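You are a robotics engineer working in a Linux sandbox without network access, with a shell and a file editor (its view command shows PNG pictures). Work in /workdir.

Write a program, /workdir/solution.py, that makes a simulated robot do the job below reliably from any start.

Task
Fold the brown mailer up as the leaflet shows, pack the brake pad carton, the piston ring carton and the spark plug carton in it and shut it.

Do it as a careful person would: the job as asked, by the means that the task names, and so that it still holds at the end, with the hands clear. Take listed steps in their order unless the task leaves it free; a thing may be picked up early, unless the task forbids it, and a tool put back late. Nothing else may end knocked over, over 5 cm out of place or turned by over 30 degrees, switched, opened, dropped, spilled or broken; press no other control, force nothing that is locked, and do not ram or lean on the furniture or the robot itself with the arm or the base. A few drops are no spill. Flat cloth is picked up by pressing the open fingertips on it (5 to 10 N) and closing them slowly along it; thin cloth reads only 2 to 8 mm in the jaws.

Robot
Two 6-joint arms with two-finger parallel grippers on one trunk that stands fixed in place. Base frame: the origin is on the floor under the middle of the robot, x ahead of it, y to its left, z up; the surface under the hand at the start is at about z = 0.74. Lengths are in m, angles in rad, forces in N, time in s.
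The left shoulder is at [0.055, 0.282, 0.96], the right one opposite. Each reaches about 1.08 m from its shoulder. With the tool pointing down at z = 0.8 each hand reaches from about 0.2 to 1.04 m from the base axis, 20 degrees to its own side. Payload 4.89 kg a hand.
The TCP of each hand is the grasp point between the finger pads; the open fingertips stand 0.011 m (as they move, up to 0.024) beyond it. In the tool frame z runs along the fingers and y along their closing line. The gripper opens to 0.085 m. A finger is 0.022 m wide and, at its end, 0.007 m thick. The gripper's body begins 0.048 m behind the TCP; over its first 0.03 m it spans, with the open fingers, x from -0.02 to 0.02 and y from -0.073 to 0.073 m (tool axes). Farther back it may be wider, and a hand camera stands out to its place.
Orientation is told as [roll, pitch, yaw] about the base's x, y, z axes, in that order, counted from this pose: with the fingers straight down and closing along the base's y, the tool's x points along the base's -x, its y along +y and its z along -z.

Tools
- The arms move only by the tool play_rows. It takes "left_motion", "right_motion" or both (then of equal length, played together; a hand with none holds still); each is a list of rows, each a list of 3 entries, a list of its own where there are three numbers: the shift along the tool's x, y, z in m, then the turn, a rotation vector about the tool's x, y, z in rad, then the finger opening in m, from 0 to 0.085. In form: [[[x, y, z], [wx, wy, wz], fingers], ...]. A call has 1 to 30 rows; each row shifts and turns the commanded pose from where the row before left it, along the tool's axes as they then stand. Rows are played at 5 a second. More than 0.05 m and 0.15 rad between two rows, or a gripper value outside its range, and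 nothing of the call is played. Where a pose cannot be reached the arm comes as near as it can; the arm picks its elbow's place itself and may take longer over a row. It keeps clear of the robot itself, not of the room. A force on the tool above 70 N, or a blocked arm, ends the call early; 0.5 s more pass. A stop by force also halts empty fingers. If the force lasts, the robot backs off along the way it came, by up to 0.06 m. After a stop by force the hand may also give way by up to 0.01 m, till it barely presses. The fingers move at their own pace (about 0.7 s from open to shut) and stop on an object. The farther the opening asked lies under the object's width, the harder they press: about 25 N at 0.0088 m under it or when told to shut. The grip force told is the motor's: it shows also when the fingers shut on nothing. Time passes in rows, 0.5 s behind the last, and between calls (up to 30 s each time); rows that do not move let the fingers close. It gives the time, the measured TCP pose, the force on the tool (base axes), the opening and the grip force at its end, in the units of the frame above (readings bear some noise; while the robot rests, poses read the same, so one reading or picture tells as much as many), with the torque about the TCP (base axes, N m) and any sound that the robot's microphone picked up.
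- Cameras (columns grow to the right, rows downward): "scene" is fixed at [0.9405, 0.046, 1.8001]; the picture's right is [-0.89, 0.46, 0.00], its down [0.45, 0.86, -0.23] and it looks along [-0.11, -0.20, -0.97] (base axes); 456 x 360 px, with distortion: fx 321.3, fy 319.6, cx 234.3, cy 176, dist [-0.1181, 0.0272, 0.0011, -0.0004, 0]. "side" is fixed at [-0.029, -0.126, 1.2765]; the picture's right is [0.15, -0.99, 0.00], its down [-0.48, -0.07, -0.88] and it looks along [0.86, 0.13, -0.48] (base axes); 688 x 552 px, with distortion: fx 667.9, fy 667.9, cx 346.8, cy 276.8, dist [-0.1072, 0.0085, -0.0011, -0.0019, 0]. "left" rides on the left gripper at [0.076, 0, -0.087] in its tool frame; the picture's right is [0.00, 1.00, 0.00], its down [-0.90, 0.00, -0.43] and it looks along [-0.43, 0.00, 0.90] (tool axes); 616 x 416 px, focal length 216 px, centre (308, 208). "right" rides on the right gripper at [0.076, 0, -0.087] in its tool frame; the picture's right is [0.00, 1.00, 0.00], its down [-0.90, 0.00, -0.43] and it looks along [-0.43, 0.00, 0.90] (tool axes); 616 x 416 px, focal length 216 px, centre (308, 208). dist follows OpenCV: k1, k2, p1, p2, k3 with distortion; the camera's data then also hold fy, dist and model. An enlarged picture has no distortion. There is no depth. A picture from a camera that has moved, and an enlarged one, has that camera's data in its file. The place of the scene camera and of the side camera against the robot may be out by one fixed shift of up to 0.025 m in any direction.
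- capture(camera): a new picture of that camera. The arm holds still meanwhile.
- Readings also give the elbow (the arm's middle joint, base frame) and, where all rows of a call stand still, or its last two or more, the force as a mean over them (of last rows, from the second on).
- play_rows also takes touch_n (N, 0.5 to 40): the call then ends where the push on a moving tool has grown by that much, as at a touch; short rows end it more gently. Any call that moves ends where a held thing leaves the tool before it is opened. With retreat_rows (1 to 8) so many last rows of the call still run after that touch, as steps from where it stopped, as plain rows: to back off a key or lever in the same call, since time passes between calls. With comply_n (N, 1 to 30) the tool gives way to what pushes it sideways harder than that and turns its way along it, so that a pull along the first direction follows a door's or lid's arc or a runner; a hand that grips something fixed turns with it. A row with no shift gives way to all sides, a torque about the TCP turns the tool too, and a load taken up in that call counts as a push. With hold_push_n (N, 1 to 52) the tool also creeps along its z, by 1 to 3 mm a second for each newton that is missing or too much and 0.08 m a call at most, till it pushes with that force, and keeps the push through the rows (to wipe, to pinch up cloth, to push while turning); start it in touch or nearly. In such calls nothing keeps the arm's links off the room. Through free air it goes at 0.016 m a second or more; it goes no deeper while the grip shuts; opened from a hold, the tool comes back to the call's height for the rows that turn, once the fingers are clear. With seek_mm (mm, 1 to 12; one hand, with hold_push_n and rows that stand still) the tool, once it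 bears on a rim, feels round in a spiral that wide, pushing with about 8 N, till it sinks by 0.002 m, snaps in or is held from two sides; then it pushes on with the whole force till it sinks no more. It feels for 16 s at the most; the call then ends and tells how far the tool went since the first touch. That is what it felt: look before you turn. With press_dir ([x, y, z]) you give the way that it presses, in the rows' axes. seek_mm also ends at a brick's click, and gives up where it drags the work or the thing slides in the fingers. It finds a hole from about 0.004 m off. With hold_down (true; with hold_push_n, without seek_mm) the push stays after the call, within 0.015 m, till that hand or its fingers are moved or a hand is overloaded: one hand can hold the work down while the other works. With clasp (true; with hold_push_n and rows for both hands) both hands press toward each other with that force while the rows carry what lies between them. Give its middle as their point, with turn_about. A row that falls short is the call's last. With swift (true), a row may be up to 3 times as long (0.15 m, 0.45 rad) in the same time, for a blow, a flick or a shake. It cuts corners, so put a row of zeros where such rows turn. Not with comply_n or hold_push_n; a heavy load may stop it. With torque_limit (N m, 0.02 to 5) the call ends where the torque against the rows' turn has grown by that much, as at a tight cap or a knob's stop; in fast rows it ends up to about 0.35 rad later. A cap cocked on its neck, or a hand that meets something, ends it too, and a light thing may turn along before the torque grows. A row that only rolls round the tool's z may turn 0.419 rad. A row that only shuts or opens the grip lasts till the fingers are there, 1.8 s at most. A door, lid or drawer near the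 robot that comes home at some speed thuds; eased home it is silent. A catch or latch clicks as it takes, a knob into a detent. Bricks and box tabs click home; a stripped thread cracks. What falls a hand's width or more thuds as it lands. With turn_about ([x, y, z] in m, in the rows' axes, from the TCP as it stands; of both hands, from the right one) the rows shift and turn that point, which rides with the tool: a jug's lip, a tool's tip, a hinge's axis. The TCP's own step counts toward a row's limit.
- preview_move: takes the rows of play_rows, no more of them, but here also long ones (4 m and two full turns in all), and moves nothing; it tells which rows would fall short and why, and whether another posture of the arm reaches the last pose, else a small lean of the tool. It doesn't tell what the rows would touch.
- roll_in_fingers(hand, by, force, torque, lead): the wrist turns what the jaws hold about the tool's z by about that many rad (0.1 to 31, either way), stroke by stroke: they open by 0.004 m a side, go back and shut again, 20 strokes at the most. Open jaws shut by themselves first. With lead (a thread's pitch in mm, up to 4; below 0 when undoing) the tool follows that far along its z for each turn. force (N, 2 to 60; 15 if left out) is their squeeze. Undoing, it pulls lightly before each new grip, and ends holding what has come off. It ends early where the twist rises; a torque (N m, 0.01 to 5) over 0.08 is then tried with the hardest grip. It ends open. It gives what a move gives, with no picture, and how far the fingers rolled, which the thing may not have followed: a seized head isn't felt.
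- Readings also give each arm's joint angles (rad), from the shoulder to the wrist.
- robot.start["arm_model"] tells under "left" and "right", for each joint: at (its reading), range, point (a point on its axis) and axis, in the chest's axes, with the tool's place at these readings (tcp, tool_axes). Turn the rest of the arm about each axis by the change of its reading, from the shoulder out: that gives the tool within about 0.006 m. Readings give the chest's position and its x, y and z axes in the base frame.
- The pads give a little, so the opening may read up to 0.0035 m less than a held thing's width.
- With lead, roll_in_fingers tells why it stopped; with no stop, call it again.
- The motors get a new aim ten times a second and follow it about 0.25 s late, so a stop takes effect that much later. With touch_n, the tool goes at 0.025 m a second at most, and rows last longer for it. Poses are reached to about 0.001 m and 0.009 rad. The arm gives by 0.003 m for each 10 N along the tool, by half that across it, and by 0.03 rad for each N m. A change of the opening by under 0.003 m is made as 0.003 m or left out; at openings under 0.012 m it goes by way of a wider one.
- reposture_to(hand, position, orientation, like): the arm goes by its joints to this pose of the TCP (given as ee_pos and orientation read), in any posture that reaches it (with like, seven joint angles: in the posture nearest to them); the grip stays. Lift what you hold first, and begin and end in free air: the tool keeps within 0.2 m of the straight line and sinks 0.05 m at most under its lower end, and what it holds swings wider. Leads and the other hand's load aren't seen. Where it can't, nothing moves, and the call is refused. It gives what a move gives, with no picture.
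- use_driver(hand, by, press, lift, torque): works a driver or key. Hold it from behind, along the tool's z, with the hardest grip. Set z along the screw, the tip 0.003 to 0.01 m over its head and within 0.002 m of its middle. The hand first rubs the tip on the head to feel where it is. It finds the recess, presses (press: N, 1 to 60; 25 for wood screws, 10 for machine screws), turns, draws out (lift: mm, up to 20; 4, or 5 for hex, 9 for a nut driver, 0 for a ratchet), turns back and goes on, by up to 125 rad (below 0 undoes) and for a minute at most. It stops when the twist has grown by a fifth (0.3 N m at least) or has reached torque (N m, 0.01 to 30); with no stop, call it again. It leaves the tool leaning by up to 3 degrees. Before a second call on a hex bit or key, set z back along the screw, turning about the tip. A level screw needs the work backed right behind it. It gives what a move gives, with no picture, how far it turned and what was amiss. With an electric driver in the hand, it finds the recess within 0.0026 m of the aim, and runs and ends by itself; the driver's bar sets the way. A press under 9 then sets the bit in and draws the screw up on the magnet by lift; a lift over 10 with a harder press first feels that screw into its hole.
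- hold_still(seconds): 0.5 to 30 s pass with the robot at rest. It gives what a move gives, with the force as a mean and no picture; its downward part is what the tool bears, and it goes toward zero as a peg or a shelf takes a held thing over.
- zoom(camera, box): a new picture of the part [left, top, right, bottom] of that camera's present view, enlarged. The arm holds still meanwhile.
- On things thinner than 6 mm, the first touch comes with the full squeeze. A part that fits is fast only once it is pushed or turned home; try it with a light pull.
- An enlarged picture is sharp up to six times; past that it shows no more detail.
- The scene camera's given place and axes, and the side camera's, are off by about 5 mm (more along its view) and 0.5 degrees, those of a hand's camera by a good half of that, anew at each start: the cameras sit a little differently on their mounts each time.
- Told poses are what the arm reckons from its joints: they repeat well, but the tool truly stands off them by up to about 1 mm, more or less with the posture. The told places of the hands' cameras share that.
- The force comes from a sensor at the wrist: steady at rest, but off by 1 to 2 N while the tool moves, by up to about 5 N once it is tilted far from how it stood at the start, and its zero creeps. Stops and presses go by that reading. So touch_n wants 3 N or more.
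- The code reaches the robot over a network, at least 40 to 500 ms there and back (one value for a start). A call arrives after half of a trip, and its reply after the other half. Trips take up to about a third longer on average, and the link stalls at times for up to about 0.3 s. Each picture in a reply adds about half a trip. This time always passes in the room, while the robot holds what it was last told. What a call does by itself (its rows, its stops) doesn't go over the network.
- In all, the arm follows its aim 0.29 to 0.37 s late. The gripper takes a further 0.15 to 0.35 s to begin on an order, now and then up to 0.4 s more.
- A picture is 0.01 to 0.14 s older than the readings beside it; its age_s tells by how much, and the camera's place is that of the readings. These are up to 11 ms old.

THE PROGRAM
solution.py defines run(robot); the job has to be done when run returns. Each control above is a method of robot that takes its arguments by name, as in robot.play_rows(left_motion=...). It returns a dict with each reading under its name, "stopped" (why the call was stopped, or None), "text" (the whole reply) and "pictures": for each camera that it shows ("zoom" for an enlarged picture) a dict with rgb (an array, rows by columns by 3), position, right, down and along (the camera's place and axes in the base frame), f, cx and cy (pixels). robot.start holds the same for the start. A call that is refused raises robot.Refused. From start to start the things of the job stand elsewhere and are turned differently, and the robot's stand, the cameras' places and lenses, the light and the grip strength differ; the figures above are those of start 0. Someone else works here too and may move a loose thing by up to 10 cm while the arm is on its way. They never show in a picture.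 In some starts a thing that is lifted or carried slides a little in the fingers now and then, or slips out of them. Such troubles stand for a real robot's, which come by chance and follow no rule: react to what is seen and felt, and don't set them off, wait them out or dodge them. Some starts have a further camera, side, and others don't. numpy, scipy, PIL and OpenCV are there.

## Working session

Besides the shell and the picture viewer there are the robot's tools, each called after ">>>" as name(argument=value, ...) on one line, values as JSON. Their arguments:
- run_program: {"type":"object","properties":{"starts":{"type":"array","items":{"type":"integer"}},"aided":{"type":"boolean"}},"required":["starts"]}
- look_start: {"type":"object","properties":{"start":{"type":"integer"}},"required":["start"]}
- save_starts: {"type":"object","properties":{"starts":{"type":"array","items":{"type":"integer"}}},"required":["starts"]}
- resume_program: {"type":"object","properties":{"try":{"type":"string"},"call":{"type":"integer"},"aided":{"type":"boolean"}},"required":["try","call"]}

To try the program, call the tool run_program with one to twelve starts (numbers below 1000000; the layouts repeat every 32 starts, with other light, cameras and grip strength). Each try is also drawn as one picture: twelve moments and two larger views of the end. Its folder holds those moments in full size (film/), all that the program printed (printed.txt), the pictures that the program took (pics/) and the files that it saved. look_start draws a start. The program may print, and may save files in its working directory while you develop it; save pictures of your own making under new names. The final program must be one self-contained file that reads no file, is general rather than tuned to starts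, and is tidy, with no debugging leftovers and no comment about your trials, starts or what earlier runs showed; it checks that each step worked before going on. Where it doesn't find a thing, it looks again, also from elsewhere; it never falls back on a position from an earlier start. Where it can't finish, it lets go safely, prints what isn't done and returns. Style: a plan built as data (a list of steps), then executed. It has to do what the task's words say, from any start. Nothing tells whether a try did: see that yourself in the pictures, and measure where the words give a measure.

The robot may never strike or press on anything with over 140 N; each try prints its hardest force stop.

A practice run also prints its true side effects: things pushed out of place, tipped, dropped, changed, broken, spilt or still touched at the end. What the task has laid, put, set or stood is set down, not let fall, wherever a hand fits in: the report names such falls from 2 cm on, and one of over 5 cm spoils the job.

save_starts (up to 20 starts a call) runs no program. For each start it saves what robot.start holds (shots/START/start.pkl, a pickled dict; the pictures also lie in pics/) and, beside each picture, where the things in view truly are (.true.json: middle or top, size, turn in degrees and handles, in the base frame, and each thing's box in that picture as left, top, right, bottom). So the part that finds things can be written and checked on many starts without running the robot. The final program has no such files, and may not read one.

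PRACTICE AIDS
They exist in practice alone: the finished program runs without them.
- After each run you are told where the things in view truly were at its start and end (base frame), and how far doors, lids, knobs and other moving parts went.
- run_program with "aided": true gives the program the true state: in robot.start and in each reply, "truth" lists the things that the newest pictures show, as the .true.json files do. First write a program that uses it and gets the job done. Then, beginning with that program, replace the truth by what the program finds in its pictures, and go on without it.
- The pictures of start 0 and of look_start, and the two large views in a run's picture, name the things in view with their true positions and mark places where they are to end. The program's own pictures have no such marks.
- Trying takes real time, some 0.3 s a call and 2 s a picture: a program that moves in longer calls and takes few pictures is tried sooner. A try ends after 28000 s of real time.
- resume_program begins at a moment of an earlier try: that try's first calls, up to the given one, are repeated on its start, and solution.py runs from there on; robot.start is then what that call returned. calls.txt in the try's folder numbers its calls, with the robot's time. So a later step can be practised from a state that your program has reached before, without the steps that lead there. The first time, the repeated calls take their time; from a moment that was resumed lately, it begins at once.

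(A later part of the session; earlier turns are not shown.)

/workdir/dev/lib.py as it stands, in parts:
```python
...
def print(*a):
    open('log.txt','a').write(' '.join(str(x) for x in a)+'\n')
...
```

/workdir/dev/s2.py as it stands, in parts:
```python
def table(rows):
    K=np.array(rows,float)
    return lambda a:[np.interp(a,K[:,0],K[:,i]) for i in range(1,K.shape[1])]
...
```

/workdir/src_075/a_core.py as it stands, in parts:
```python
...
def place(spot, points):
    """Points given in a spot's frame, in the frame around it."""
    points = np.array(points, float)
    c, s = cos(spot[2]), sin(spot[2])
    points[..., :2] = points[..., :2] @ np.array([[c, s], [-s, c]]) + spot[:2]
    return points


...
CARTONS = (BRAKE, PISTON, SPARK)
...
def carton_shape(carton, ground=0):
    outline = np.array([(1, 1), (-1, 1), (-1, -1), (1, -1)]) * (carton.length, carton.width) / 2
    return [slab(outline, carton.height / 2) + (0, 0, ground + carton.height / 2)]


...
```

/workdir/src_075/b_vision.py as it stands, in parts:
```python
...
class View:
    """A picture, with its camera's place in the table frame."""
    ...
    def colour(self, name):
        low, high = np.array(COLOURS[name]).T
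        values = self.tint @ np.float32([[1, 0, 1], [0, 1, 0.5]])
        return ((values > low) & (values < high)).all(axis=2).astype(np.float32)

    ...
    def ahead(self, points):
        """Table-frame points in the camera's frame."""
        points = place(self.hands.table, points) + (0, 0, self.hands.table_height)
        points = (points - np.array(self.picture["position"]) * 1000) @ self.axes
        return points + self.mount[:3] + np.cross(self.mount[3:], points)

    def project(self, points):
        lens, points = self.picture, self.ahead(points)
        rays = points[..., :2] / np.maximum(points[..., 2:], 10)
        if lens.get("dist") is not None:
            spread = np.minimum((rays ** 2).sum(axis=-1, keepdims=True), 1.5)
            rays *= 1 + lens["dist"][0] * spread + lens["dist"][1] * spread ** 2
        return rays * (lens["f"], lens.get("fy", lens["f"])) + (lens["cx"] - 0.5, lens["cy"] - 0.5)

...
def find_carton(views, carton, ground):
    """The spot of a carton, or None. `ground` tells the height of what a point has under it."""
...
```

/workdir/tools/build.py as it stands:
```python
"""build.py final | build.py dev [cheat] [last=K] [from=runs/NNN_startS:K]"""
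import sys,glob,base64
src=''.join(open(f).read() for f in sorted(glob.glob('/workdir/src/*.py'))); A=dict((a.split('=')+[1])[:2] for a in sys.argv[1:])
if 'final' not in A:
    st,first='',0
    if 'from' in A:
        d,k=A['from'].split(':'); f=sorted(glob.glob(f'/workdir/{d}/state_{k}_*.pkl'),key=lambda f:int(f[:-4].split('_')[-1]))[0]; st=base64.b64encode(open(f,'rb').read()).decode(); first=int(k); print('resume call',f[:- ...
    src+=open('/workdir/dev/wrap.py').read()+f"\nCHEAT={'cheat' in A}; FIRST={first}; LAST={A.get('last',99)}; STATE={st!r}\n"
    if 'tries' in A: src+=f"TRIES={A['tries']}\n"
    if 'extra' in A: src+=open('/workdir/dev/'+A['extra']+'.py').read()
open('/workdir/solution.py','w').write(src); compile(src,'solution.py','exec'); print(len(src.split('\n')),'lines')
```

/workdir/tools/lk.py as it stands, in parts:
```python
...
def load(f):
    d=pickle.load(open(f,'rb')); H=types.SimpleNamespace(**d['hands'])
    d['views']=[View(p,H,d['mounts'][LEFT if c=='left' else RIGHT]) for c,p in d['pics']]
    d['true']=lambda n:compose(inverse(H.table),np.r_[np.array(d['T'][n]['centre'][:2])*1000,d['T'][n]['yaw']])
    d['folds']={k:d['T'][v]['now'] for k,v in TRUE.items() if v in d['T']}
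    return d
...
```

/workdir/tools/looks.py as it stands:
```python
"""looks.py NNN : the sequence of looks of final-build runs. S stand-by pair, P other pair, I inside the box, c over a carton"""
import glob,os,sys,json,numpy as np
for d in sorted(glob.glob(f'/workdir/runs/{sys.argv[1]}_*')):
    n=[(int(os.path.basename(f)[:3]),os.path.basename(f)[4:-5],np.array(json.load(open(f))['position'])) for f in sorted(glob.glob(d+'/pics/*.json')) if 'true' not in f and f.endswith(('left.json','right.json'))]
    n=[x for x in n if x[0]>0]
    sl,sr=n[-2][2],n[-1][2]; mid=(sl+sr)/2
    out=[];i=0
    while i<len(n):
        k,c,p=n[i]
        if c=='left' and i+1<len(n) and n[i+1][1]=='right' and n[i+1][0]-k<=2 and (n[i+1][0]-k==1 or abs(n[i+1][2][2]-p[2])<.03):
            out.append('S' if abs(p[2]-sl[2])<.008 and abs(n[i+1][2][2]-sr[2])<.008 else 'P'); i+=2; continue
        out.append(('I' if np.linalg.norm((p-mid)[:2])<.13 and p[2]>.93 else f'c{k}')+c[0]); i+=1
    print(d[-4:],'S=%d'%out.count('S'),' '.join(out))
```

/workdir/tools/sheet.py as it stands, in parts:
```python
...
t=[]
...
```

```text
truly, parts that move: brown mailer front wall turns from 90 (shut) to 0 (open) degrees: 0 at the start, -3.1 to 135.6 on the way, 89.1 at the end; brown mailer left front ear turns from 90 (shut) to 0 (open) degrees: -0 at the start, -2.3 to 172 on the way, 89.5 at the end; brown mailer left lid wing turns from 90 (shut) to 0 (open) degrees: 0 at the start, 0 to 172 on the way, 90.9 at the end; brown mailer left back ear turns from 90 (shut) to 0 (open) degrees: 0 at the start, -57 to 162.3 on the way, 89.5 at the end; brown mailer left inner wall turns from 90 (shut) to 0 (open) degrees: 0 at the start, 0 to 108.8 on the way, 90.6 at the end; brown mailer right front ear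 turns from 90 (shut) to 0 (open) degrees: -0 at the start, -2.3 to 164 on the way, 89.5 at the end; brown mailer left wall top turns from 90 (shut) to 0 (open) degrees: 0 at the start, 0 to 98.1 on the way, 88.6 at the end; brown mailer left outer wall turns from 90 (shut) to 0 (open) degrees: -0 at the start, -0 to 90.5 on the way, 89.5 at the end
The mailer is folded, packed and shut.

start 3075: the program ran to its end; ended at 566 s after 274 calls; force stops 0; side effects: none; picture: runs/075_start3075/film.png
truly, at the start (base frame, m): brown mailer middle [0.778, -0.164, 0.741], turned -24.0 degrees; brake pad carton middle [0.559, 0.096, 0.751], turned 151.0 degrees; brown mailer inside top [0.779, -0.16, 0.743], turned -24.0 degrees; piston ring carton middle [0.822, 0.19, 0.749], turned 174.0 degrees; spark plug carton middle [0.923, -0.395, 0.752], turned -118.0 degrees; brown mailer left lid wing middle [0.75, 0.036, 0.741], turned to 0.0 degrees (shut 90.0, open 0.0); brown mailer tuck flap middle [0.879, 0.064, 0.741], turned to -0.0 degrees (shut 90.0, open 0.0); brown mailer left back ear middle [0.702, -0.038, 0.741], turned to 0.0 degrees (shut 90.0, open 0.0); brown mailer front wall middle [0.743, -0.242, 0.741], turned to 0.0 degrees (shut 90.0, open 0.0); brown mailer lid middle [0.847, -0.009, 0.741], turned to -0.0 degrees (shut 90.0, open 0.0); brown mailer left front ear middle [0.633, -0.192, 0.741], turned to -0.0 degrees (shut 90.0, open 0.0); brown mailer right front ear middle [0.854, -0.29, 0.741], turned to -0.0 degrees (shut 90.0, open 0.0); brown mailer left inner wall middle [0.609, -0.089, 0.741], turned to 0.0 degrees (shut 90.0, open 0.0); brown mailer left wall top middle [0.636, -0.101, 0.741], turned to 0.0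 degrees (shut 90.0, open 0.0); brown mailer back wall middle [0.813, -0.086, 0.741], turned to -0.0 degrees (shut 90.0, open 0.0); brown mailer left outer wall middle [0.664, -0.113, 0.741], turned to -0.0 degrees (shut 90.0, open 0.0)
truly, at the end (base frame, m): brown mailer middle [0.607, -0.072, 0.741], turned -46.0 degrees; brake pad carton middle [0.573, -0.032, 0.754], turned -136.0 degrees; brown mailer inside top [0.61, -0.069, 0.743], turned -46.0 degrees; piston ring carton middle [0.643, -0.103, 0.752], turned -136.0 degrees; spark plug carton middle [0.605, -0.067, 0.755], turned 44.0 degrees; brown mailer right wall top middle [0.673, -0.141, 0.794], turned to 92.6 degrees (shut 90.0, open 0.0); brown mailer left wall top middle [0.542, -0.003, 0.795], turned to 88.3 degrees (shut 90.0, open 0.0); brown mailer right back ear middle [0.696, -0.118, 0.766], turned to 89.5 degrees (shut 90.0, open 0.0); brown mailer left back ear middle [0.565, 0.019, 0.766], turned to 89.5 degrees (shut 90.0, open 0.0); brown mailer right outer wall middle [0.675, -0.143, 0.768], turned to 89.5 degrees (shut 90.0, open 0.0); brown mailer left outer wall middle [0.539, -0.001, 0.768], turned to 89.5 degrees (shut 90.0, open 0.0); brown mailer right inner wall middle [0.67, -0.138, 0.768], turned to 86.7 degrees (shut 90.0, open 0.0); brown mailer right lid wing middle [0.667, -0.135, 0.773], turned to 90.5 degrees (shut 90.0, open 0.0); brown mailer left inner wall middle [0.544, -0.006, 0.769], turned to 90.9 degrees (shut 90.0, open 0.0); brown mailer left lid wing middle [0.547, -0.009, 0.773], turned to 89.0 degrees (shut 90.0, open 0.0); brown mailer right front ear middle [0.649, -0.164, 0.767], turned to 89.5 degrees (shut 90.0, open 0.0)
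truly, parts that move: brown mailer left lid wing turns from 90 (shut) to 0 (open) degrees: 0 at the start, 0 to 170.6 on the way, 89 at the end; brown mailer tuck flap turns from 90 (shut) to 0 (open) degrees: -0 at the start, -0.4 to 118.3 on the way, 88.4 at the end; brown mailer left back ear turns from 90 (shut) to 0 (open) degrees: 0 at the start, -64.6 to 161.5 on the way, 89.5 at the end; brown mailer front wall turns from 90 (shut) to 0 (open) degrees: 0 at the start, -3.1 to 134.9 on the way, 89.3 at the end; brown mailer lid turns from 90 (shut) to 0 (open) degrees: -0 at the start, -7.5 to 91.2 on the way, 91.1 at the end; brown mailer left front ear turns from 90 (shut) to 0 (open) degrees: -0 at the start, -1.3 to 172 on the way, 89.5 at the end; brown mailer right front ear turns from 90 (shut) to 0 (open) degrees: -0 at the start, -1.3 to 163.3 on the way, 89.5 at the end; brown mailer left inner wall turns from 90 (shut) to 0 (open) degrees: 0 at the start, 0 to 109.3 on the way, 90.9 at the end
The mailer is folded, packed and shut.
```

```bash
cd /workdir; python3 tools/looks.py 075; ls runs/075_start3095 runs/075_start3095/pics | head -120; cat tools/sheet.py
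```

```text
3073 S=15 P P P P P P S S S S S S S S c176l Il Il S c199l Il Il S c222r Ir S S S S S
3075 S=15 P P c13l P c31l P P P P P S S S S S S S S c203l Il Il S c226l Il Il S c249r c251r Ir S S S S S
3088 S=17 P P c13l P c31l P P P P P S S S S S S S S c205l Il Il S c228l Il Il S c251r Ir S Il S Il S S S S S
3089 S=15 P P c13l P c30l P P P S S S S S S S S c191l Il Il S c214l Il Il S c236r Ir S S S S S
3090 S=15 P P c13l P c31l P c49r c51r P P P S S S S S S S S c209l c211l Il Il S c234l Il Il S c256r Ir S S S S S
3091 S=15 P P c13l P P P S S S S S S S S c178l Il Il S c201l c203l Il Il S c226r Ir S S S S S
3094 S=15 P P c13l P P P S S S S S S S S c178l Il Il S c201l Il Il S c224r Ir S S S S S
3095 S=0 P P c13l P c31l P P c51l P P c71l P P c85l P P c99l P P c112l
3097 S=15 P P c13l P c31l P c49r P P P P P S S S S S S S S c220l Il Il S c243l Il Il S c266r c268r c270r Ir S S S S S
3098 S=15 P P c13l P c32l P c50r P P P S S S S S S S S c210l Il Il S c233l Il Il S c256r Ir S S S S S
3101 S=15 P P c13l P c31l P P P S S S S S S S S c193l Il Il S c216l Il Il S c239r Ir S S S S S
3103 S=15 P P c13l P c32l P P P S S S S S S S S c194l Il Il S c217l c219l Il Il S c242r Ir S S S S S
runs/075_start3095:
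calls.txt
film
film.png
pics
printed.txt
solution.py

runs/075_start3095/pics:
000_left.json
000_left.png
000_right.json
000_right.png
000_scene.json
000_scene.png
000_side.json
000_side.png
001_scene.json
001_scene.png
003_left.json
003_left.png
004_right.json
004_right.png
008_left.json
008_left.png
009_right.json
009_right.png
013_left.json
013_left.png
026_left.json
026_left.png
027_right.json
027_right.png
031_left.json
031_left.png
042_left.json
042_left.png
043_right.json
043_right.png
046_left.json
046_left.png
047_right.json
047_right.png
051_left.json
051_left.png
062_left.json
062_left.png
063_right.json
063_right.png
066_left.json
066_left.png
067_right.json
067_right.png
071_left.json
071_left.png
076_left.json
076_left.png
077_right.json
077_right.png
080_left.json
080_left.png
081_right.json
081_right.png
085_left.json
085_left.png
090_left.json
090_left.png
091_right.json
091_right.png
094_left.json
094_left.png
095_right.json
095_right.png
099_left.json
099_left.png
103_left.json
103_left.png
104_right.json
104_right.png
107_left.json
107_left.png
108_right.json
108_right.png
112_left.json
112_left.png
"""sheet.py RUN out k k k ..."""
import glob,os,sys
from PIL import Image, ImageDraw
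t=[]
for k in sys.argv[3:]:
    for f in sorted(glob.glob(f'/workdir/runs/{sys.argv[1]}/pics/{int(k):03d}_*.png')):
        im=Image.open(f).convert('RGB').resize((400,270)); ImageDraw.Draw(im).text((5,5),os.path.basename(f),fill=(255,255,0)); t.append(im)
W=Image.new('RGB',(400*3,270*((len(t)+2)//3)))
for i,x in enumerate(t): W.paste(x,(400*(i%3),270*(i//3)))
W.save(f'/workdir/tmp/{sys.argv[2]}.png')
```

View /workdir/runs/075_start3095/film.png

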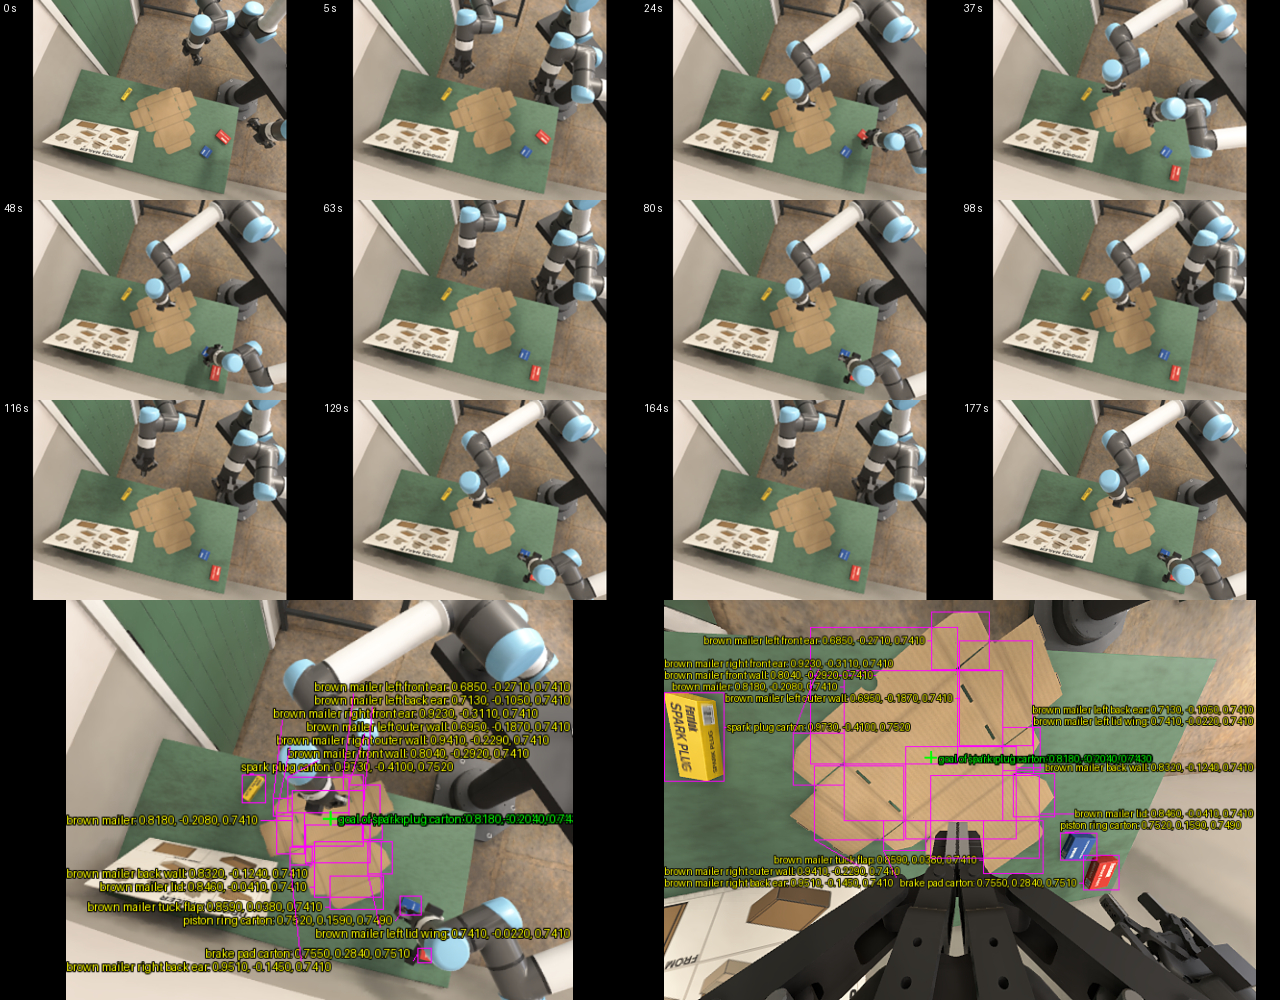

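```bash
cd /workdir && python3 tools/sheet.py 075_start3095 s1 31 51 71 85 99 112 && sed -n 20,60p runs/075_start3095/calls.txt | cut -c1-170; cat runs/075_start3095/pics/031_left.json
```

```text
20 36.7 s capture
21 36.9 s capture
22 40.2 s play_rows
23 42.8 s play_rows
24 42.9 s capture
25 44.2 s play_rows
26 45.8 s play_rows
27 47.1 s play_rows
28 48.4 s play_rows
29 50.1 s play_rows
30 51.6 s play_rows
31 53.1 s play_rows
32 55.2 s play_rows
33 55.3 s capture
34 55.5 s capture
35 62.6 s play_rows
36 62.7 s capture
37 62.9 s capture
38 68.8 s play_rows
39 72.0 s play_rows
40 72.2 s capture
41 73.5 s play_rows
42 75.1 s play_rows
43 76.4 s play_rows
44 77.7 s play_rows
45 78.6 s play_rows
46 80.1 s play_rows
47 81.6 s play_rows
48 84.7 s play_rows
49 84.8 s capture
50 85.0 s capture
51 92.2 s play_rows
52 92.3 s capture
53 92.5 s capture
54 98.3 s play_rows
55 101.5 s play_rows
56 101.6 s capture
57 103.3 s play_rows
58 104.8 s play_rows
59 108.1 s play_rows
60 108.2 s capture
{"position": [0.703, 0.2385, 0.8844], "right": [0.9311, 0.3647, 0.0019], "down": [0.303, -0.7763, 0.5528], "along": [0.203, -0.5142, -0.8334], "f": 216.3, "cx": 308.0, "cy": 208.0, "age_s": 0.026}
```

View /workdir/tmp/s1.png

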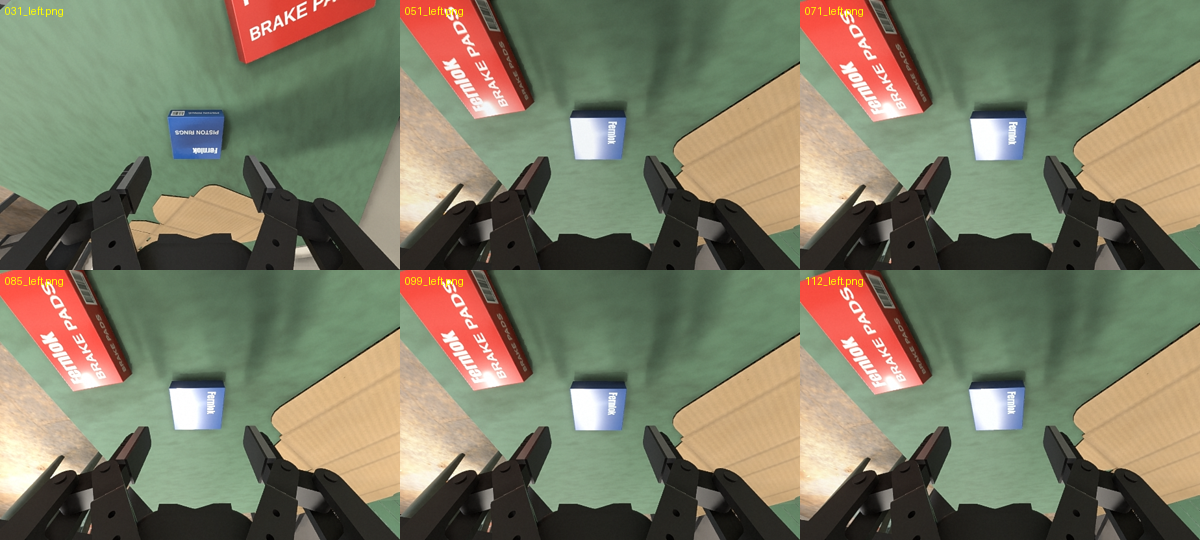

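```bash
cd /workdir && cat tools/looks.py; ls runs/075_start3088/pics/*.png | tail -32 | xargs -n1 basename | tr '\n' ' '; cat tmp/t_yellow.py; cat tools/t_cart.py; cat tools/lk.py
```

```text
"""looks.py NNN : the sequence of looks of final-build runs. S stand-by pair, P other pair, I inside the box, c over a carton"""
import glob,os,sys,json,numpy as np
for d in sorted(glob.glob(f'/workdir/runs/{sys.argv[1]}_*')):
    n=[(int(os.path.basename(f)[:3]),os.path.basename(f)[4:-5],np.array(json.load(open(f))['position'])) for f in sorted(glob.glob(d+'/pics/*.json')) if 'true' not in f and f.endswith(('left.json','right.json'))]
    n=[x for x in n if x[0]>0]
    sl,sr=n[-2][2],n[-1][2]; mid=(sl+sr)/2
    out=[];i=0
    while i<len(n):
        k,c,p=n[i]
        if c=='left' and i+1<len(n) and n[i+1][1]=='right' and n[i+1][0]-k<=2 and (n[i+1][0]-k==1 or abs(n[i+1][2][2]-p[2])<.03):
            out.append('S' if abs(p[2]-sl[2])<.008 and abs(n[i+1][2][2]-sr[2])<.008 else 'P'); i+=2; continue
        out.append(('I' if np.linalg.norm((p-mid)[:2])<.13 and p[2]>.93 else f'c{k}')+c[0]); i+=1
    print(d[-4:],'S=%d'%out.count('S'),' '.join(out))
180_left.png 181_right.png 202_left.png 203_right.png 205_left.png 216_left.png 223_left.png 225_left.png 226_right.png 228_left.png 239_left.png 246_left.png 248_left.png 249_right.png 251_right.png 262_right.png 264_left.png 265_right.png 267_left.png 271_left.png 272_right.png 275_left.png 277_left.png 278_right.png 287_left.png 288_right.png 296_left.png 297_right.png 312_left.png 313_right.png 332_left.png 333_right.png exec(open('/workdir/tools/lk.py').read())
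from multiprocessing import Pool
def one(f):
    d=pickle.load(open(f,'rb'))
    if d['caller'] not in('pick_up','view_of_inside','views_from') or d['step']==0: return []
    d=load(f); o=[]
    for c in (SPARK,):
        if c.name not in d['T']: continue
        t=d['true'](c.name); g=round(d['T'][c.name]['centre'][2]*1000-740-c.height/2)
        s=find_carton(d['views'],c,lambda _:g)
        near=min(np.linalg.norm(v.ahead(np.r_[t[:2],10])) for v in d['views'])
        o.append((f[14:],d['caller'],near,None if s is None else np.r_[s[:2]-t[:2],(s[2]-t[2]+90)%180-90],g))
    return o
with Pool(2) as p: R=sum(p.map(one,sorted(glob.glob('/workdir/runs/0[5-7]*/look_*.pkl'))),[])
for nm,sel in (('table near',lambda r:r[2]<230 and r[4]==0),('box',lambda r:r[4]>0 and r[1]=='view_of_inside'),('far',lambda r:r[1]=='views_from')):
    S=[r for r in R if sel(r)]; E=np.array([r[3] for r in S if r[3] is not None]); print(nm,len(S),'found',len(E),'rms',np.sqrt((E**2).mean(0)).round(2).tolist(),'max',np.abs(E).max(0))
for r in R:
    if r[3] is not None and np.abs(r[3]).max()>40: print('  off',r)
exec(open('/workdir/tools/lk.py').read())
from multiprocessing import Pool
def one(f):
    d=load(f); o=[]
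    for c in CARTONS:
        if c.name not in d['T'] or 'brown mailer' not in d['T']: continue
        t=d['true'](c.name); g=round(d['T'][c.name]['centre'][2]*1000-740-c.height/2)
        s=find_carton(d['views'],c,lambda _:g); m=90 if c.length==c.width else 180
        near=min(np.linalg.norm(v.ahead(np.r_[t[:2],10])) for v in d['views'])
        if s is None: o.append((c.colour,near,None,g))
        else: o.append((c.colour,near,np.r_[s[:2]-t[:2],(s[2]-t[2]+m/2)%m-m/2],g))
    return f,d['caller'],o
fs=[f for p in sys.argv[1:] for f in sorted(glob.glob(f'/workdir/runs/{p}/look_*.pkl'))]
fs=[f for f in fs if (d:=pickle.load(open(f,'rb')))['caller'] in('pick_up','view_of_inside','views_from') and d['step']>0]
with Pool(4) as p: R=p.map(one,fs)
E=[]
for f,c,o in R:
    for col,near,e,g in o:
        if near<260 and e is not None: E.append(e)
        if near<260 and (e is None or np.abs(e).max()>1.5) or e is not None and np.abs(e).max()>12: print(f[14:],c,col,round(near),'in' if g else '',e)
print(len(E),'near fits rms',np.sqrt(np.mean(np.square(E),0)))
"""helpers to load saved looks"""
import sys,glob,pickle,types,os,time
exec(compile(''.join(open(f).read() for f in sorted(glob.glob('/workdir/src/*.py'))),'sol','exec'))
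np.set_printoptions(precision=1,suppress=True,linewidth=220)
TRUE={'front':'front wall','back':'back wall','lid':'lid','tuck':'tuck flap',**{f'{s} {a}':f'{s} {b}' for s in('left','right') for a,b in(('front ear',)*2,('back ear',)*2,('wall','outer wall'),('rim','wall top'),('lining','inner wall'),('wing','lid wing'))}}
def load(f):
    d=pickle.load(open(f,'rb')); H=types.SimpleNamespace(**d['hands'])
    d['views']=[View(p,H,d['mounts'][LEFT if c=='left' else RIGHT]) for c,p in d['pics']]
    d['true']=lambda n:compose(inverse(H.table),np.r_[np.array(d['T'][n]['centre'][:2])*1000,d['T'][n]['yaw']])
    d['folds']={k:d['T'][v]['now'] for k,v in TRUE.items() if v in d['T']}
    return d
def draw(view,slabs=(),im=None,col=(0,255,255)):
    im=np.ascontiguousarray(np.asarray(view.picture['rgb'])[:,:,::-1]) if im is None else im
    for s in slabs: cv2.polylines(im,[np.round(view.project(s[1] if len(slabs)==1 else s.mean(0))*8).astype(np.int32)],True,col,1,cv2.LINE_AA,3)
    return im
```

```bash
cd /workdir && python3 tools/sheet.py 075_start3088 s1 251 262 264 265 267 275 && cat > tmp/hover_sheet.py <<'E'
import glob,os,sys,json,numpy as np
from PIL import Image, ImageDraw
T=[]
for d in sorted(glob.glob('/workdir/runs/069_*')+glob.glob('/workdir/runs/070_*')+glob.glob('/workdir/runs/075_*')):
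    n=[(int(os.path.basename(f)[:3]),os.path.basename(f)[4:-5],np.array(json.load(open(f))['position']),f) for f in sorted(glob.glob(d+'/pics/*.json')) if 'true' not in f and f.endswith(('left.json','right.json'))]
    for k,c,p,f in n:
        if k>0 and p[2]<.925:
            im=Image.open(f[:-4]+'png').convert('RGB').crop((228,120,388,280)); a=np.asarray(im).astype(int)
            T.append(((a.min(2)>185).sum(),im,f'{d[-4:]} {k}'))
T.sort(key=lambda t:-t[0]); print(len(T))
W=Image.new('RGB',(160*8,160*5))
for i,(s,im,l) in enumerate(T[:40]):
    ImageDraw.Draw(im).text((3,3),l,fill=(255,255,0)); W.paste(im,(160*(i%8),160*(i//8)))
W.save('/workdir/tmp/s2.png')
E
python3 tmp/hover_sheet.py
```

```text
308
```

View /workdir/tmp/s1.png

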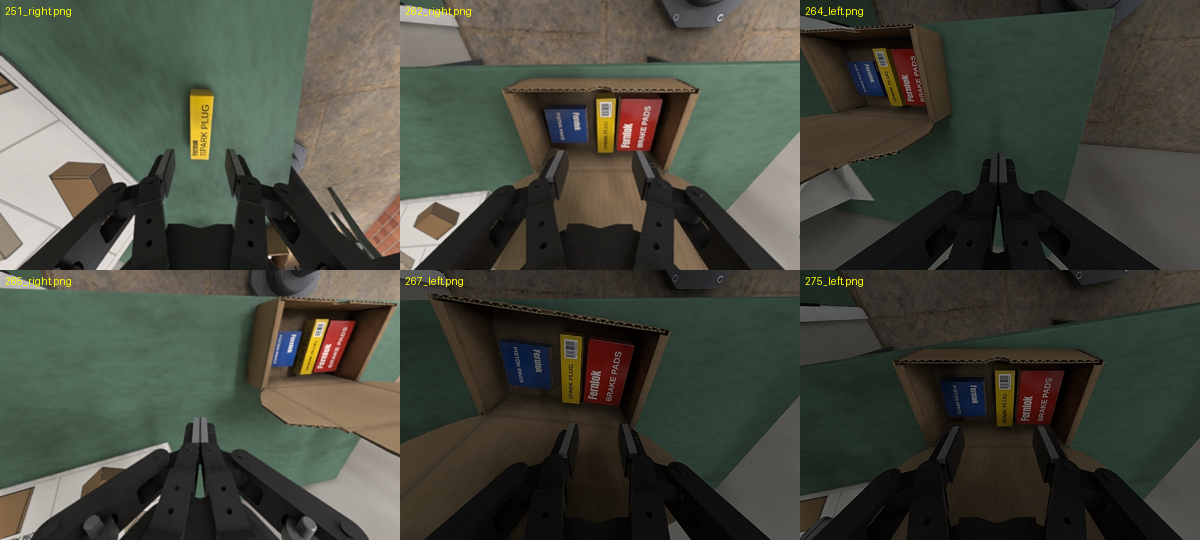

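View /workdir/tmp/s2.png

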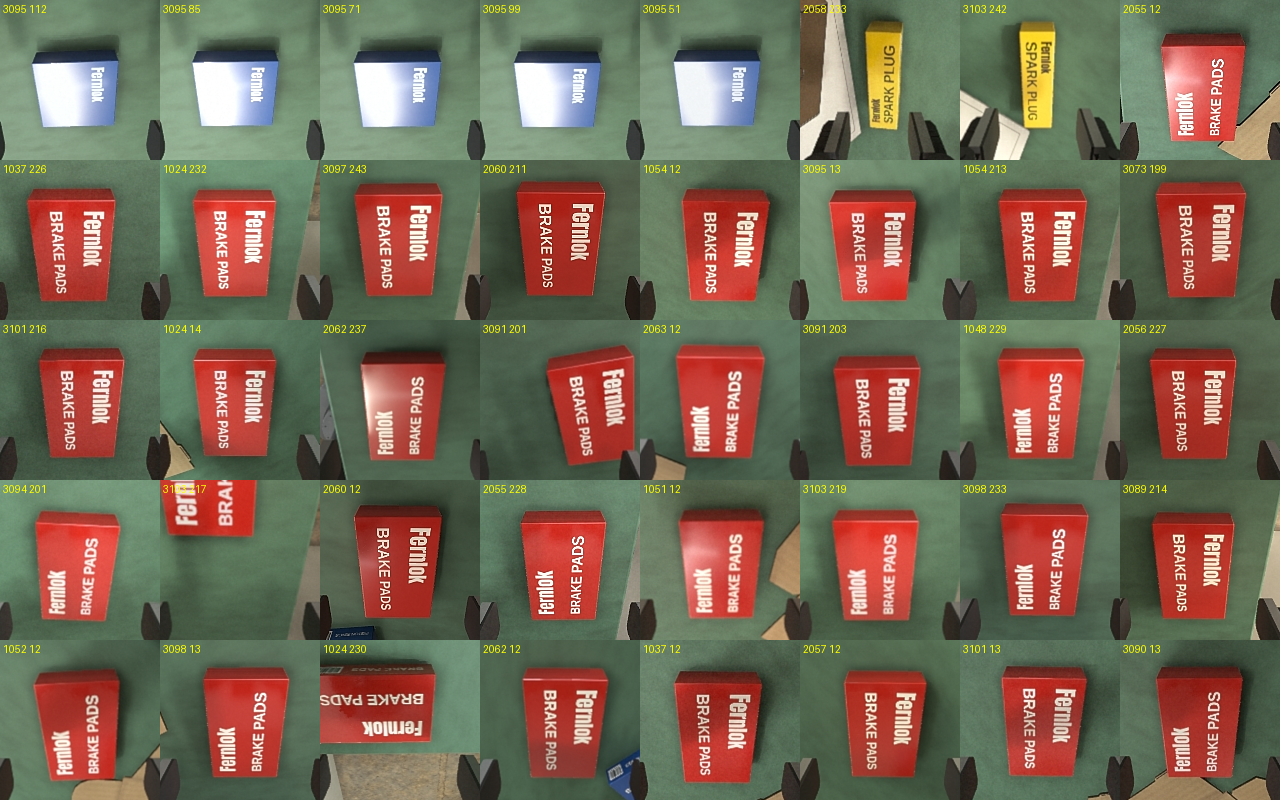

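```bash
cd /workdir && python3 tools/build.py dev last=1 tries=4
```

```text
1738 lines
```

>>> run_program(starts=[3095], aided=true)

```text
start 3095: the program ran to its end; ended at 117 s after 65 calls; force stops 0; side effects: none; picture: runs/076_start3095/film.png
truly, at the start (base frame, m): brown mailer middle [0.818, -0.208, 0.741], turned -10.0 degrees; brake pad carton middle [0.595, 0.133, 0.751], turned -74.0 degrees; brown mailer inside top [0.818, -0.204, 0.743], turned -10.0 degrees; piston ring carton middle [0.734, 0.152, 0.749], turned -159.0 degrees; spark plug carton middle [0.973, -0.41, 0.752], turned 27.0 degrees; brown mailer left front ear middle [0.685, -0.271, 0.741], turned to -0.0 degrees (shut 90.0, open 0.0); brown mailer left inner wall middle [0.636, -0.177, 0.741], turned to 0.0 degrees (shut 90.0, open 0.0); brown mailer left wall top middle [0.665, -0.182, 0.741], turned to 0.0 degrees (shut 90.0, open 0.0); brown mailer left outer wall middle [0.695, -0.187, 0.741], turned to -0.0 degrees (shut 90.0, open 0.0); brown mailer front wall middle [0.804, -0.292, 0.741], turned to 0.0 degrees (shut 90.0, open 0.0); brown mailer left back ear middle [0.713, -0.105, 0.741], turned to 0.0 degrees (shut 90.0, open 0.0); brown mailer left lid wing middle [0.741, -0.022, 0.741], turned to 0.0 degrees (shut 90.0, open 0.0); brown mailer back wall middle [0.832, -0.124, 0.741], turned to -0.0 degrees (shut 90.0, open 0.0); brown mailer right front ear middle [0.923, -0.311, 0.741], turned to -0.0 degrees (shut 90.0, open 0.0); brown mailer tuck flap middle [0.859, 0.038, 0.741], turned to -0.0 degrees (shut 90.0, open 0.0)
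truly, at the end (base frame, m): brown mailer middle [0.614, -0.083, 0.742], turned -45.0 degrees; brake pad carton middle [0.754, 0.284, 0.751], turned 45.0 degrees; brown mailer inside top [0.617, -0.08, 0.743], turned -45.0 degrees; piston ring carton middle [0.877, 0.195, 0.749], turned -45.0 degrees; spark plug carton middle [0.973, -0.41, 0.752], turned 27.0 degrees; brown mailer right inner wall middle [0.744, -0.214, 0.742], turned to 0.0 degrees (shut 90.0, open 0.0); brown mailer left inner wall middle [0.484, 0.048, 0.742], turned to 0.0 degrees (shut 90.0, open 0.0); brown mailer left wall top middle [0.505, 0.027, 0.741], turned to 0.0 degrees (shut 90.0, open 0.0); brown mailer right wall top middle [0.723, -0.193, 0.742], turned to 0.1 degrees (shut 90.0, open 0.0); brown mailer left back ear middle [0.588, 0.062, 0.742], turned to 0.0 degrees (shut 90.0, open 0.0); brown mailer right back ear middle [0.759, -0.109, 0.742], turned to 0.0 degrees (shut 90.0, open 0.0); brown mailer left outer wall middle [0.526, 0.006, 0.742], turned to -0.0 degrees (shut 90.0, open 0.0); brown mailer right outer wall middle [0.702, -0.172, 0.742], turned to -0.0 degrees (shut 90.0, open 0.0); brown mailer left lid wing middle [0.66, 0.113, 0.742], turned to 0.0 degrees (shut 90.0, open 0.0); brown mailer right lid wing middle [0.81, -0.038, 0.742], turned to 0.0 degrees (shut 90.0, open 0.0); brown mailer right front ear middle [0.639, -0.228, 0.742], turned to 0.0 degrees (shut 90.0, open 0.0)
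truly, parts that move: brown mailer left front ear turns from 90 (shut) to 0 (open) degrees: -0 at the start, -0 to -0 on the way, 0 at the end; brown mailer left inner wall turns from 90 (shut) to 0 (open) degrees: 0 at the start, 0 to 0 on the way, 0 at the end; brown mailer left wall top turns from 90 (shut) to 0 (open) degrees: 0 at the start, 0 to 0 on the way, 0 at the end; brown mailer left outer wall turns from 90 (shut) to 0 (open) degrees: -0 at the start, -0 to -0 on the way, -0 at the end; brown mailer front wall turns from 90 (shut) to 0 (open) degrees: 0 at the start, 0 to 0 on the way, 0 at the end; brown mailer left back ear turns from 90 (shut) to 0 (open) degrees: 0 at the start, 0 to 0 on the way, 0 at the end; brown mailer left lid wing turns from 90 (shut) to 0 (open) degrees: 0 at the start, 0 to 0 on the way, 0 at the end; brown mailer back wall turns from 90 (shut) to 0 (open) degrees: -0 at the start, -0.1 to -0 on the way, -0 at the end
The mailer is folded, packed and shut.
```

```bash
cd /workdir && head -60 runs/076_start3095/log.txt | cut -c1-190
```

```text
#2 views_from L 229,67,306.0 F-1,2,-0 g0.0 R 599,47,285.7 F-3,1,1 g0.0 | 
#5 views_from L 328,160,204.4 F-1,-0,0 g0.0 R 526,86,189.3 F0,-0,0 g0.0 | 
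  cartons#7 red err -1,2,0 blue err -0,4,2 yellow err 0,2,-0
== 0 find the things #0-7 t13 @-1,-1,-0
#8 park R 454,134,129.8 F0,-1,1 g0.0 | 
#9 pick_up L 74,214,57.8 F-0,0,0 g76.8 | 
  cartons#10 blue err 0,3,2 red err -0,2,0
#11 pick_up L 74,214,28.9 F0,0,0 g76.8 | 
#12 pick_up L 75,214,5.3 F-0,0,0 g76.8 | 
#13 pick_up L 75,214,4.7 F-1,-1,-1 g51.9/33N | 
#14 pick_up L 75,214,46.4 F-0,0,-2 g51.9/33N | bra@-277,298,-64z53
#15 park L 80,430,26.4 F-0,1,-1 g51.9/33N | bra@-147,473,54z33 tilt1
#16 set_down L 80,430,5.1 F-1,-0,-1 g51.9/32N | bra@-147,473,54z11 tilt1 >> touch
#17 set_down L 80,430,4.9 F-1,1,0 g56.3 | 
#18 set_down L 80,430,84.5 F-1,0,-1 g56.3 | 
#19 views_from L 341,173,204.6 F-0,-1,1 g0.0 R 538,85,189.4 F-0,-0,1 g0.0 | 
  see#21 err 0.9,1.1,0.3 -> None
  cartons#21 yellow err 0,1,-0
#22 park R 454,133,130.5 F1,-0,0 g0.0 | 
#23 pick_up L 160,326,56.8 F-0,-0,0 g80.0 | pis@-53,364,-150z9
  cartons#24 blue err 0,2,-0
#25 pick_up L 221,404,56.1 F-1,-1,0 g80.0 | pis@-49,366,-150z9
  cartons#26 blue err 0,3,-0
#27 pick_up L 223,404,27.8 F-1,-1,-0 g80.0 | 
#28 pick_up L 223,404,4.1 F-1,1,0 g79.5 | 
#29 pick_up L 223,404,4.0 F-0,-0,0 g54.8/31N | pis@-47,366,-150z10
#30 pick_up L 222,404,46.0 F0,-0,-1 g54.8/30N | pis@-47,368,-150z52
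#31 park L 230,455,24.7 F-1,0,0 g54.8/31N | pis@-11,406,-35z30
#32 set_down L 230,455,4.3 F-1,0,1 g54.8/31N | pis@-11,406,-35z9
#33 set_down L 230,455,4.2 F-1,1,0 g60.0 | 
#34 set_down L 230,455,85.8 F-1,1,-1 g60.0 | 
#35 views_from L 339,171,204.5 F-1,1,-1 g0.0 R 537,85,188.9 F-0,0,0 g0.0 | 
  see#37 err 1.0,1.0,0.3 -> None
  cartons#37 yellow err -0,1,-0 blue err 2,2,0
#38 slide L 281,77,49.4 F-0,0,-0 g0.0 R 669,185,54.1 F-2,0,0 g0.0 | 
  see#40 err 0.3,0.7,0.2 -> None
#41 slide L 281,77,28.4 F-1,0,-1 g0.0 R 668,184,32.4 F-2,1,0 g0.0 | 
#42 slide L 281,77,0.2 F-1,1,1 g0.0 ERR0,0,8 |  >> touch
#43 slide R 668,184,2.2 F-1,0,1 g0.0 ERR-0,-0,7 |  >> touch
#44 slide L 304,87,0.0 F-0,0,0 g0.0 R 645,175,3.0 F-1,1,0 g0.0 | 
#45 slide L 101,156,-0.1 F-0,1,0 g0.0 R 438,55,4.6 F0,-0,2 g0.0 | @-180,94,-32
#46 slide L 77,166,0.1 F-0,0,-0 g0.0 R 405,39,4.5 F0,0,2 g0.0 | @-204,110,-36
#47 slide L 72,167,54.9 F-0,1,-1 g0.0 R 409,39,58.4 F-1,0,-1 g0.0 | @-203,107,-36
#48 views_from L 135,153,203.8 F-0,1,0 g0.0 R 332,86,189.7 F0,-0,1 g0.0 | 
  see#50 err 0.1,1.4,0.1 -> None
  cartons#50 yellow err 49,27,-83 red err 1,3,-1 blue err 1,3,-0
#51 slide L 58,173,50.1 F0,1,0 g0.0 R 437,168,50.3 F-0,-0,1 g0.0 | 
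  see#53 err -0.6,1.5,0.2 -> None
#54 slide L 58,173,27.8 F-1,1,-0 g0.0 R 435,169,28.5 F-0,-0,1 g0.0 | 
#55 slide L 58,173,-0.2 F-0,1,1 g0.0 ERR0,0,8 |  >> touch
#56 slide R 436,169,-1.1 F0,-0,1 g0.0 ERR-0,0,7 |  >> touch
#57 slide L 84,166,0.1 F-1,0,0 g0.0 R 411,163,-0.3 F0,-0,0 g0.0 | 
#58 slide L 77,136,0.0 F-0,1,-0 g0.0 R 404,135,-0.4 F0,0,-0 g0.0 | @-4,-29,1
#59 slide L 72,136,55.4 F-1,1,-1 g0.0 R 409,136,54.0 F0,0,-0 g0.0 | 
#60 views_from L 135,122,204.3 F-1,0,-0 g0.0 R 332,84,187.4 F0,0,-0 g0.0 | 
  see#62 err 0.0,1.5,-0.4 -> None
  cartons#62 yellow err 10,-11,14 red err 2,3,-0 blue err 2,3,0
#63 stand_by L -214,59,129.8 F-1,1,0 g0.0 R 215,59,129.2 F0,-1,1 g0.0 | 
  see#65 err 0.3,1.4,-0.3 -> None
== 1 slide the mailer to the table's edge #7-65 t116 @-0,-1,0
```

```bash
cd /workdir && cat > tmp/gl.py <<'E'
exec(open('/workdir/tools/lk.py').read())
import json
d=load('/workdir/runs/076_start3095/look_024.pkl'); v0=d['views'][0]
def pic(f):
    j=json.load(open(f+'.json')); j['rgb']=cv2.imread(f+'.png')[:,:,::-1].copy(); return j
if __name__=='__main__':
  for f,rows,cols in (('075_start3095/pics/071_left',range(175,250,12),range(258,352,8)),('070_start2062/pics/237_left',range(160,260,20),range(264,352,8))):
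    v=View(pic('/workdir/runs/'+f),v0.hands,v0.mount)
    for r in rows:
        print(' '.join(f"{v.tint[r,c,0]*100:3.0f},{v.tint[r,c,1]*100:3.0f},{v.light[r,c]*100:3.0f}|" for c in cols))
    print(v.picture['rgb'][rows[3],cols].tolist())
E
python3 tmp/gl.py
```

```text
  2,  4,  7|  -5, 46,-101|   3, 48,-96|   3, 50,-96|   0, 56,-107|  -5, 55,-107|  -4, 57,-109| -10, 54,-109|  -8, 59,-115| -10, 58,-114| -12, 59,-114|  -3, 33,-83|
  4,  6, 10|  22, 23, 64|  22, 24, 64|  22, 23, 64|  21, 23, 64|  19, 31, 55|  16, 39, 40|  12, 45, 28|  12, 43, 24|  12, 40, 21|  -2, 61, -3|  -8, 64, -8|
  4,  7, 15|  21, 23, 64|  22, 23, 64|  21, 23, 64|  21, 23, 64|  20, 25, 62|  18, 34, 50|  15, 41, 38|  17, 31, 51|  19, 27, 57|  -0, 57,  2|  -4, 55, -9|
  5,  7, 19|  17, 26, 51|  22, 23, 64|  21, 23, 64|  21, 23, 64|  22, 23, 64|  19, 31, 56|  16, 39, 41|  18, 26, 58|  18, 29, 51|   0, 58,  2|  -1, 37,-22|
  4,  6, 19|   7, 22, 12|  21, 24, 64|  21, 23, 64|  21, 23, 64|  21, 23, 64|  19, 31, 55|  15, 41, 37|  13, 41, 29|   7, 49, 14|  -1, 59,  1|   2, 12, -9|
  5,  7, 22|   5,  9, 14|  20, 28, 60|  21, 23, 64|  21, 23, 64|  21, 23, 64|  19, 32, 53|  14, 42, 34|  10, 50, 17|   3, 55,  7|  -4, 60, -2|   2,  4, -2|
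  4,  6, 22|   5,  6, 17|  10, 22, 19|  12, 19, 22|  12, 17, 24|  11, 20, 15|   7, 20,  7|   5, 21,  3|   4, 19,  1|   2, 17,  3|   1, 12,  7|   1,  2, 10|
[[136, 161, 136], [226, 237, 247], [255, 255, 255], [253, 255, 254], [253, 255, 254], [254, 255, 255], [230, 236, 255], [190, 202, 237], [242, 250, 255], [214, 224, 240], [109, 136, 193], [78, 100, 114]]
  3,  3,-12| 105, -2,-101| 115,  4,-112| 116,  3,-113| 115,  2,-112| 113,  2,-111| 118,  3,-116| 114, -1,-110| 115,  2,-113| 115, -1,-114| 116, -0,-113|
  5,  4,  6|  50, 17, 73|  58, 15, 54|  68, 15, 38|  81, 15, 19|  93, 15,  5| 106, 14,-11|  41, 17, 81|  56, 12, 31| 139, 10,-52| 145,  6,-61|
  6,  3, 11|  44, 14, 38|  48, 17, 77|  59, 16, 56|  71, 16, 37|  81, 16, 21|  90, 17,  9|  48, 16, 73|  72, 13, 22| 131, 10,-40| 139,  8,-50|
  7,  3, 10|  16,  2,  0|  55, 16, 63|  36, 16, 87|  36, 16, 87|  99, 14, -2| 109, 13,-15|  52, 15, 53|  47, 16, 73| 135,  9,-44| 133,  7,-46|
  5,  3, 13|   6,  4,  6|  94, 13,  3|  38, 16, 87|  40, 16, 82| 114, 12,-21| 122, 10,-30|  61, 14, 40|  99, 10, -9| 142,  7,-53|  67,  2,-19|
[[82, 100, 80], [80, 92, 73], [229, 172, 157], [255, 234, 217], [255, 236, 217], [184, 88, 79], [181, 78, 69], [198, 151, 136], [247, 210, 194], [174, 58, 49], [170, 56, 47]]
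```

```bash
cd /workdir && nproc && cat > tmp/t_glare.py <<'E'
exec(open('/workdir/tools/lk.py').read())
import json
from multiprocessing import Pool
old_paint=View.paint
def new_paint(self,name,L=0.1,S=0.15):
    marked=self.colour(name)
    named=sum(map(self.colour,("card","red","blue","yellow")))+self.table
    glare=cv2.morphologyEx(np.uint8((self.light>L)&(named<0.5)|(marked>0)),cv2.MORPH_OPEN,np.ones((3,3)))
    _,labels=cv2.connectedComponents(glare)
    share=np.bincount(labels.ravel(),marked.ravel())/np.bincount(labels.ravel())
    return np.maximum(marked,share[labels]>S)
V={'old':old_paint,'new':new_paint}
def dazzle(d,c,t,g,rng):
    v=d['views'][0]; top=place(t,carton_shape(c,g)[0][1]); px=v.project(top)
    m=np.zeros(v.table.shape,np.uint8); cv2.fillConvexPoly(m,np.round(px*8).astype(np.int32),255,cv2.LINE_AA,3); m=cv2.erode(m,np.ones((2,2)))/255.
    cen=px.mean(0)+rng.uniform(-35,35,2); Y,X=np.indices(m.shape); a=rng.uniform(.5,2.5)*np.exp(-((X-cen[0])**2+(Y-cen[1])**2)/2/26**2)*m
    rgb=np.asarray(v.picture['rgb'])/255.; med=np.median(rgb[v.table>.9],0); white=med*np.exp([.24,0,.2]); white/=white.max()
    out=np.clip(rgb**2.2+a[...,None]*white**2.2*(med[1]/.53)**2.2,0,1)**(1/2.2)
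    return [View({**v.picture,'rgb':np.uint8(out*255)},v.hands,v.mount)]
def one(f):
    d=pickle.load(open(f,'rb'))
    if d['caller'] not in('pick_up','view_of_inside','views_from') or d['step']==0: return []
    d=load(f); o=[]; rng=np.random.default_rng(int(f[-7:-4])+len(f))
    for c in CARTONS:
        if c.name not in d['T']: continue
        t=d['true'](c.name); g=round(d['T'][c.name]['centre'][2]*1000-740-c.height/2); m=90 if c.length==c.width else 180
        near=min(np.linalg.norm(v.ahead(np.r_[t[:2],10])) for v in d['views'])
        kind='box' if g>0 and d['caller']=='view_of_inside' else 'near' if near<200 and g==0 and d['caller']=='pick_up' and np.abs(d['views'][0].project(np.r_[t[:2],10])-(308,208)).max()<100 else 'far' if d['caller']=='views_from' else None
        if not kind: continue
        sets=[(kind,d['views'])]+([('dazzled',dazzle(d,c,t,g,rng))] if kind=='near' else [])
        for k,views in sets:
            if k=='dazzled' and rng.random()<.15: cv2.imwrite(f'/workdir/tmp/dz/{c.colour}{f[14:17]}{f[-7:-4]}.png',views[0].picture['rgb'][120:280,228:388,::-1])
            for nm,p in V.items():
                View.paint=p; s=find_carton(views,c,lambda _:g)
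                o.append((f[14:],k,c.colour,nm,None if s is None else np.r_[s[:2]-t[:2],(s[2]-t[2]+m/2)%m-m/2]))
    return o
if __name__=='__main__':
    os.makedirs('/workdir/tmp/dz',exist_ok=True)
    with Pool(2) as p: R=sum(p.map(one,sorted(glob.glob('/workdir/runs/0[5-7]*/look_*.pkl')),8),[])
    pickle.dump(R,open('/workdir/tmp/glare_R.pkl','wb'))
    for k,col,nm in product(('near','dazzled','box','far'),('red','blue','yellow'),V):
        S=[r for r in R if r[1:4]==(k,col,nm)]; E=np.array([r[4] for r in S if r[4] is not None])
        print(k,col,nm,len(S),'found',len(E),'rms',np.sqrt((E**2).mean(0)).round(2).tolist(),'max',np.abs(E).max(0),'>5:',(np.abs(E).max(1)>5).sum())
E
time timeout 570 python3 tmp/t_glare.py
```

```text
2
real	9m30.012s
user	0m0.706s
sys	0m0.101s
```

```bash
cd /workdir && ls runs/0[5-7]*/look_*.pkl | wc -l; export OMP_NUM_THREADS=1 OPENBLAS_NUM_THREADS=1; time python3 tmp/t_glare.py > tmp/t_glare.txt 2>&1; cat tmp/t_glare.txt
```

```text
2120
Still running in the background as job /tmp/bash_jobs.1000/c3c85c649ba1 (pid 14012).
```

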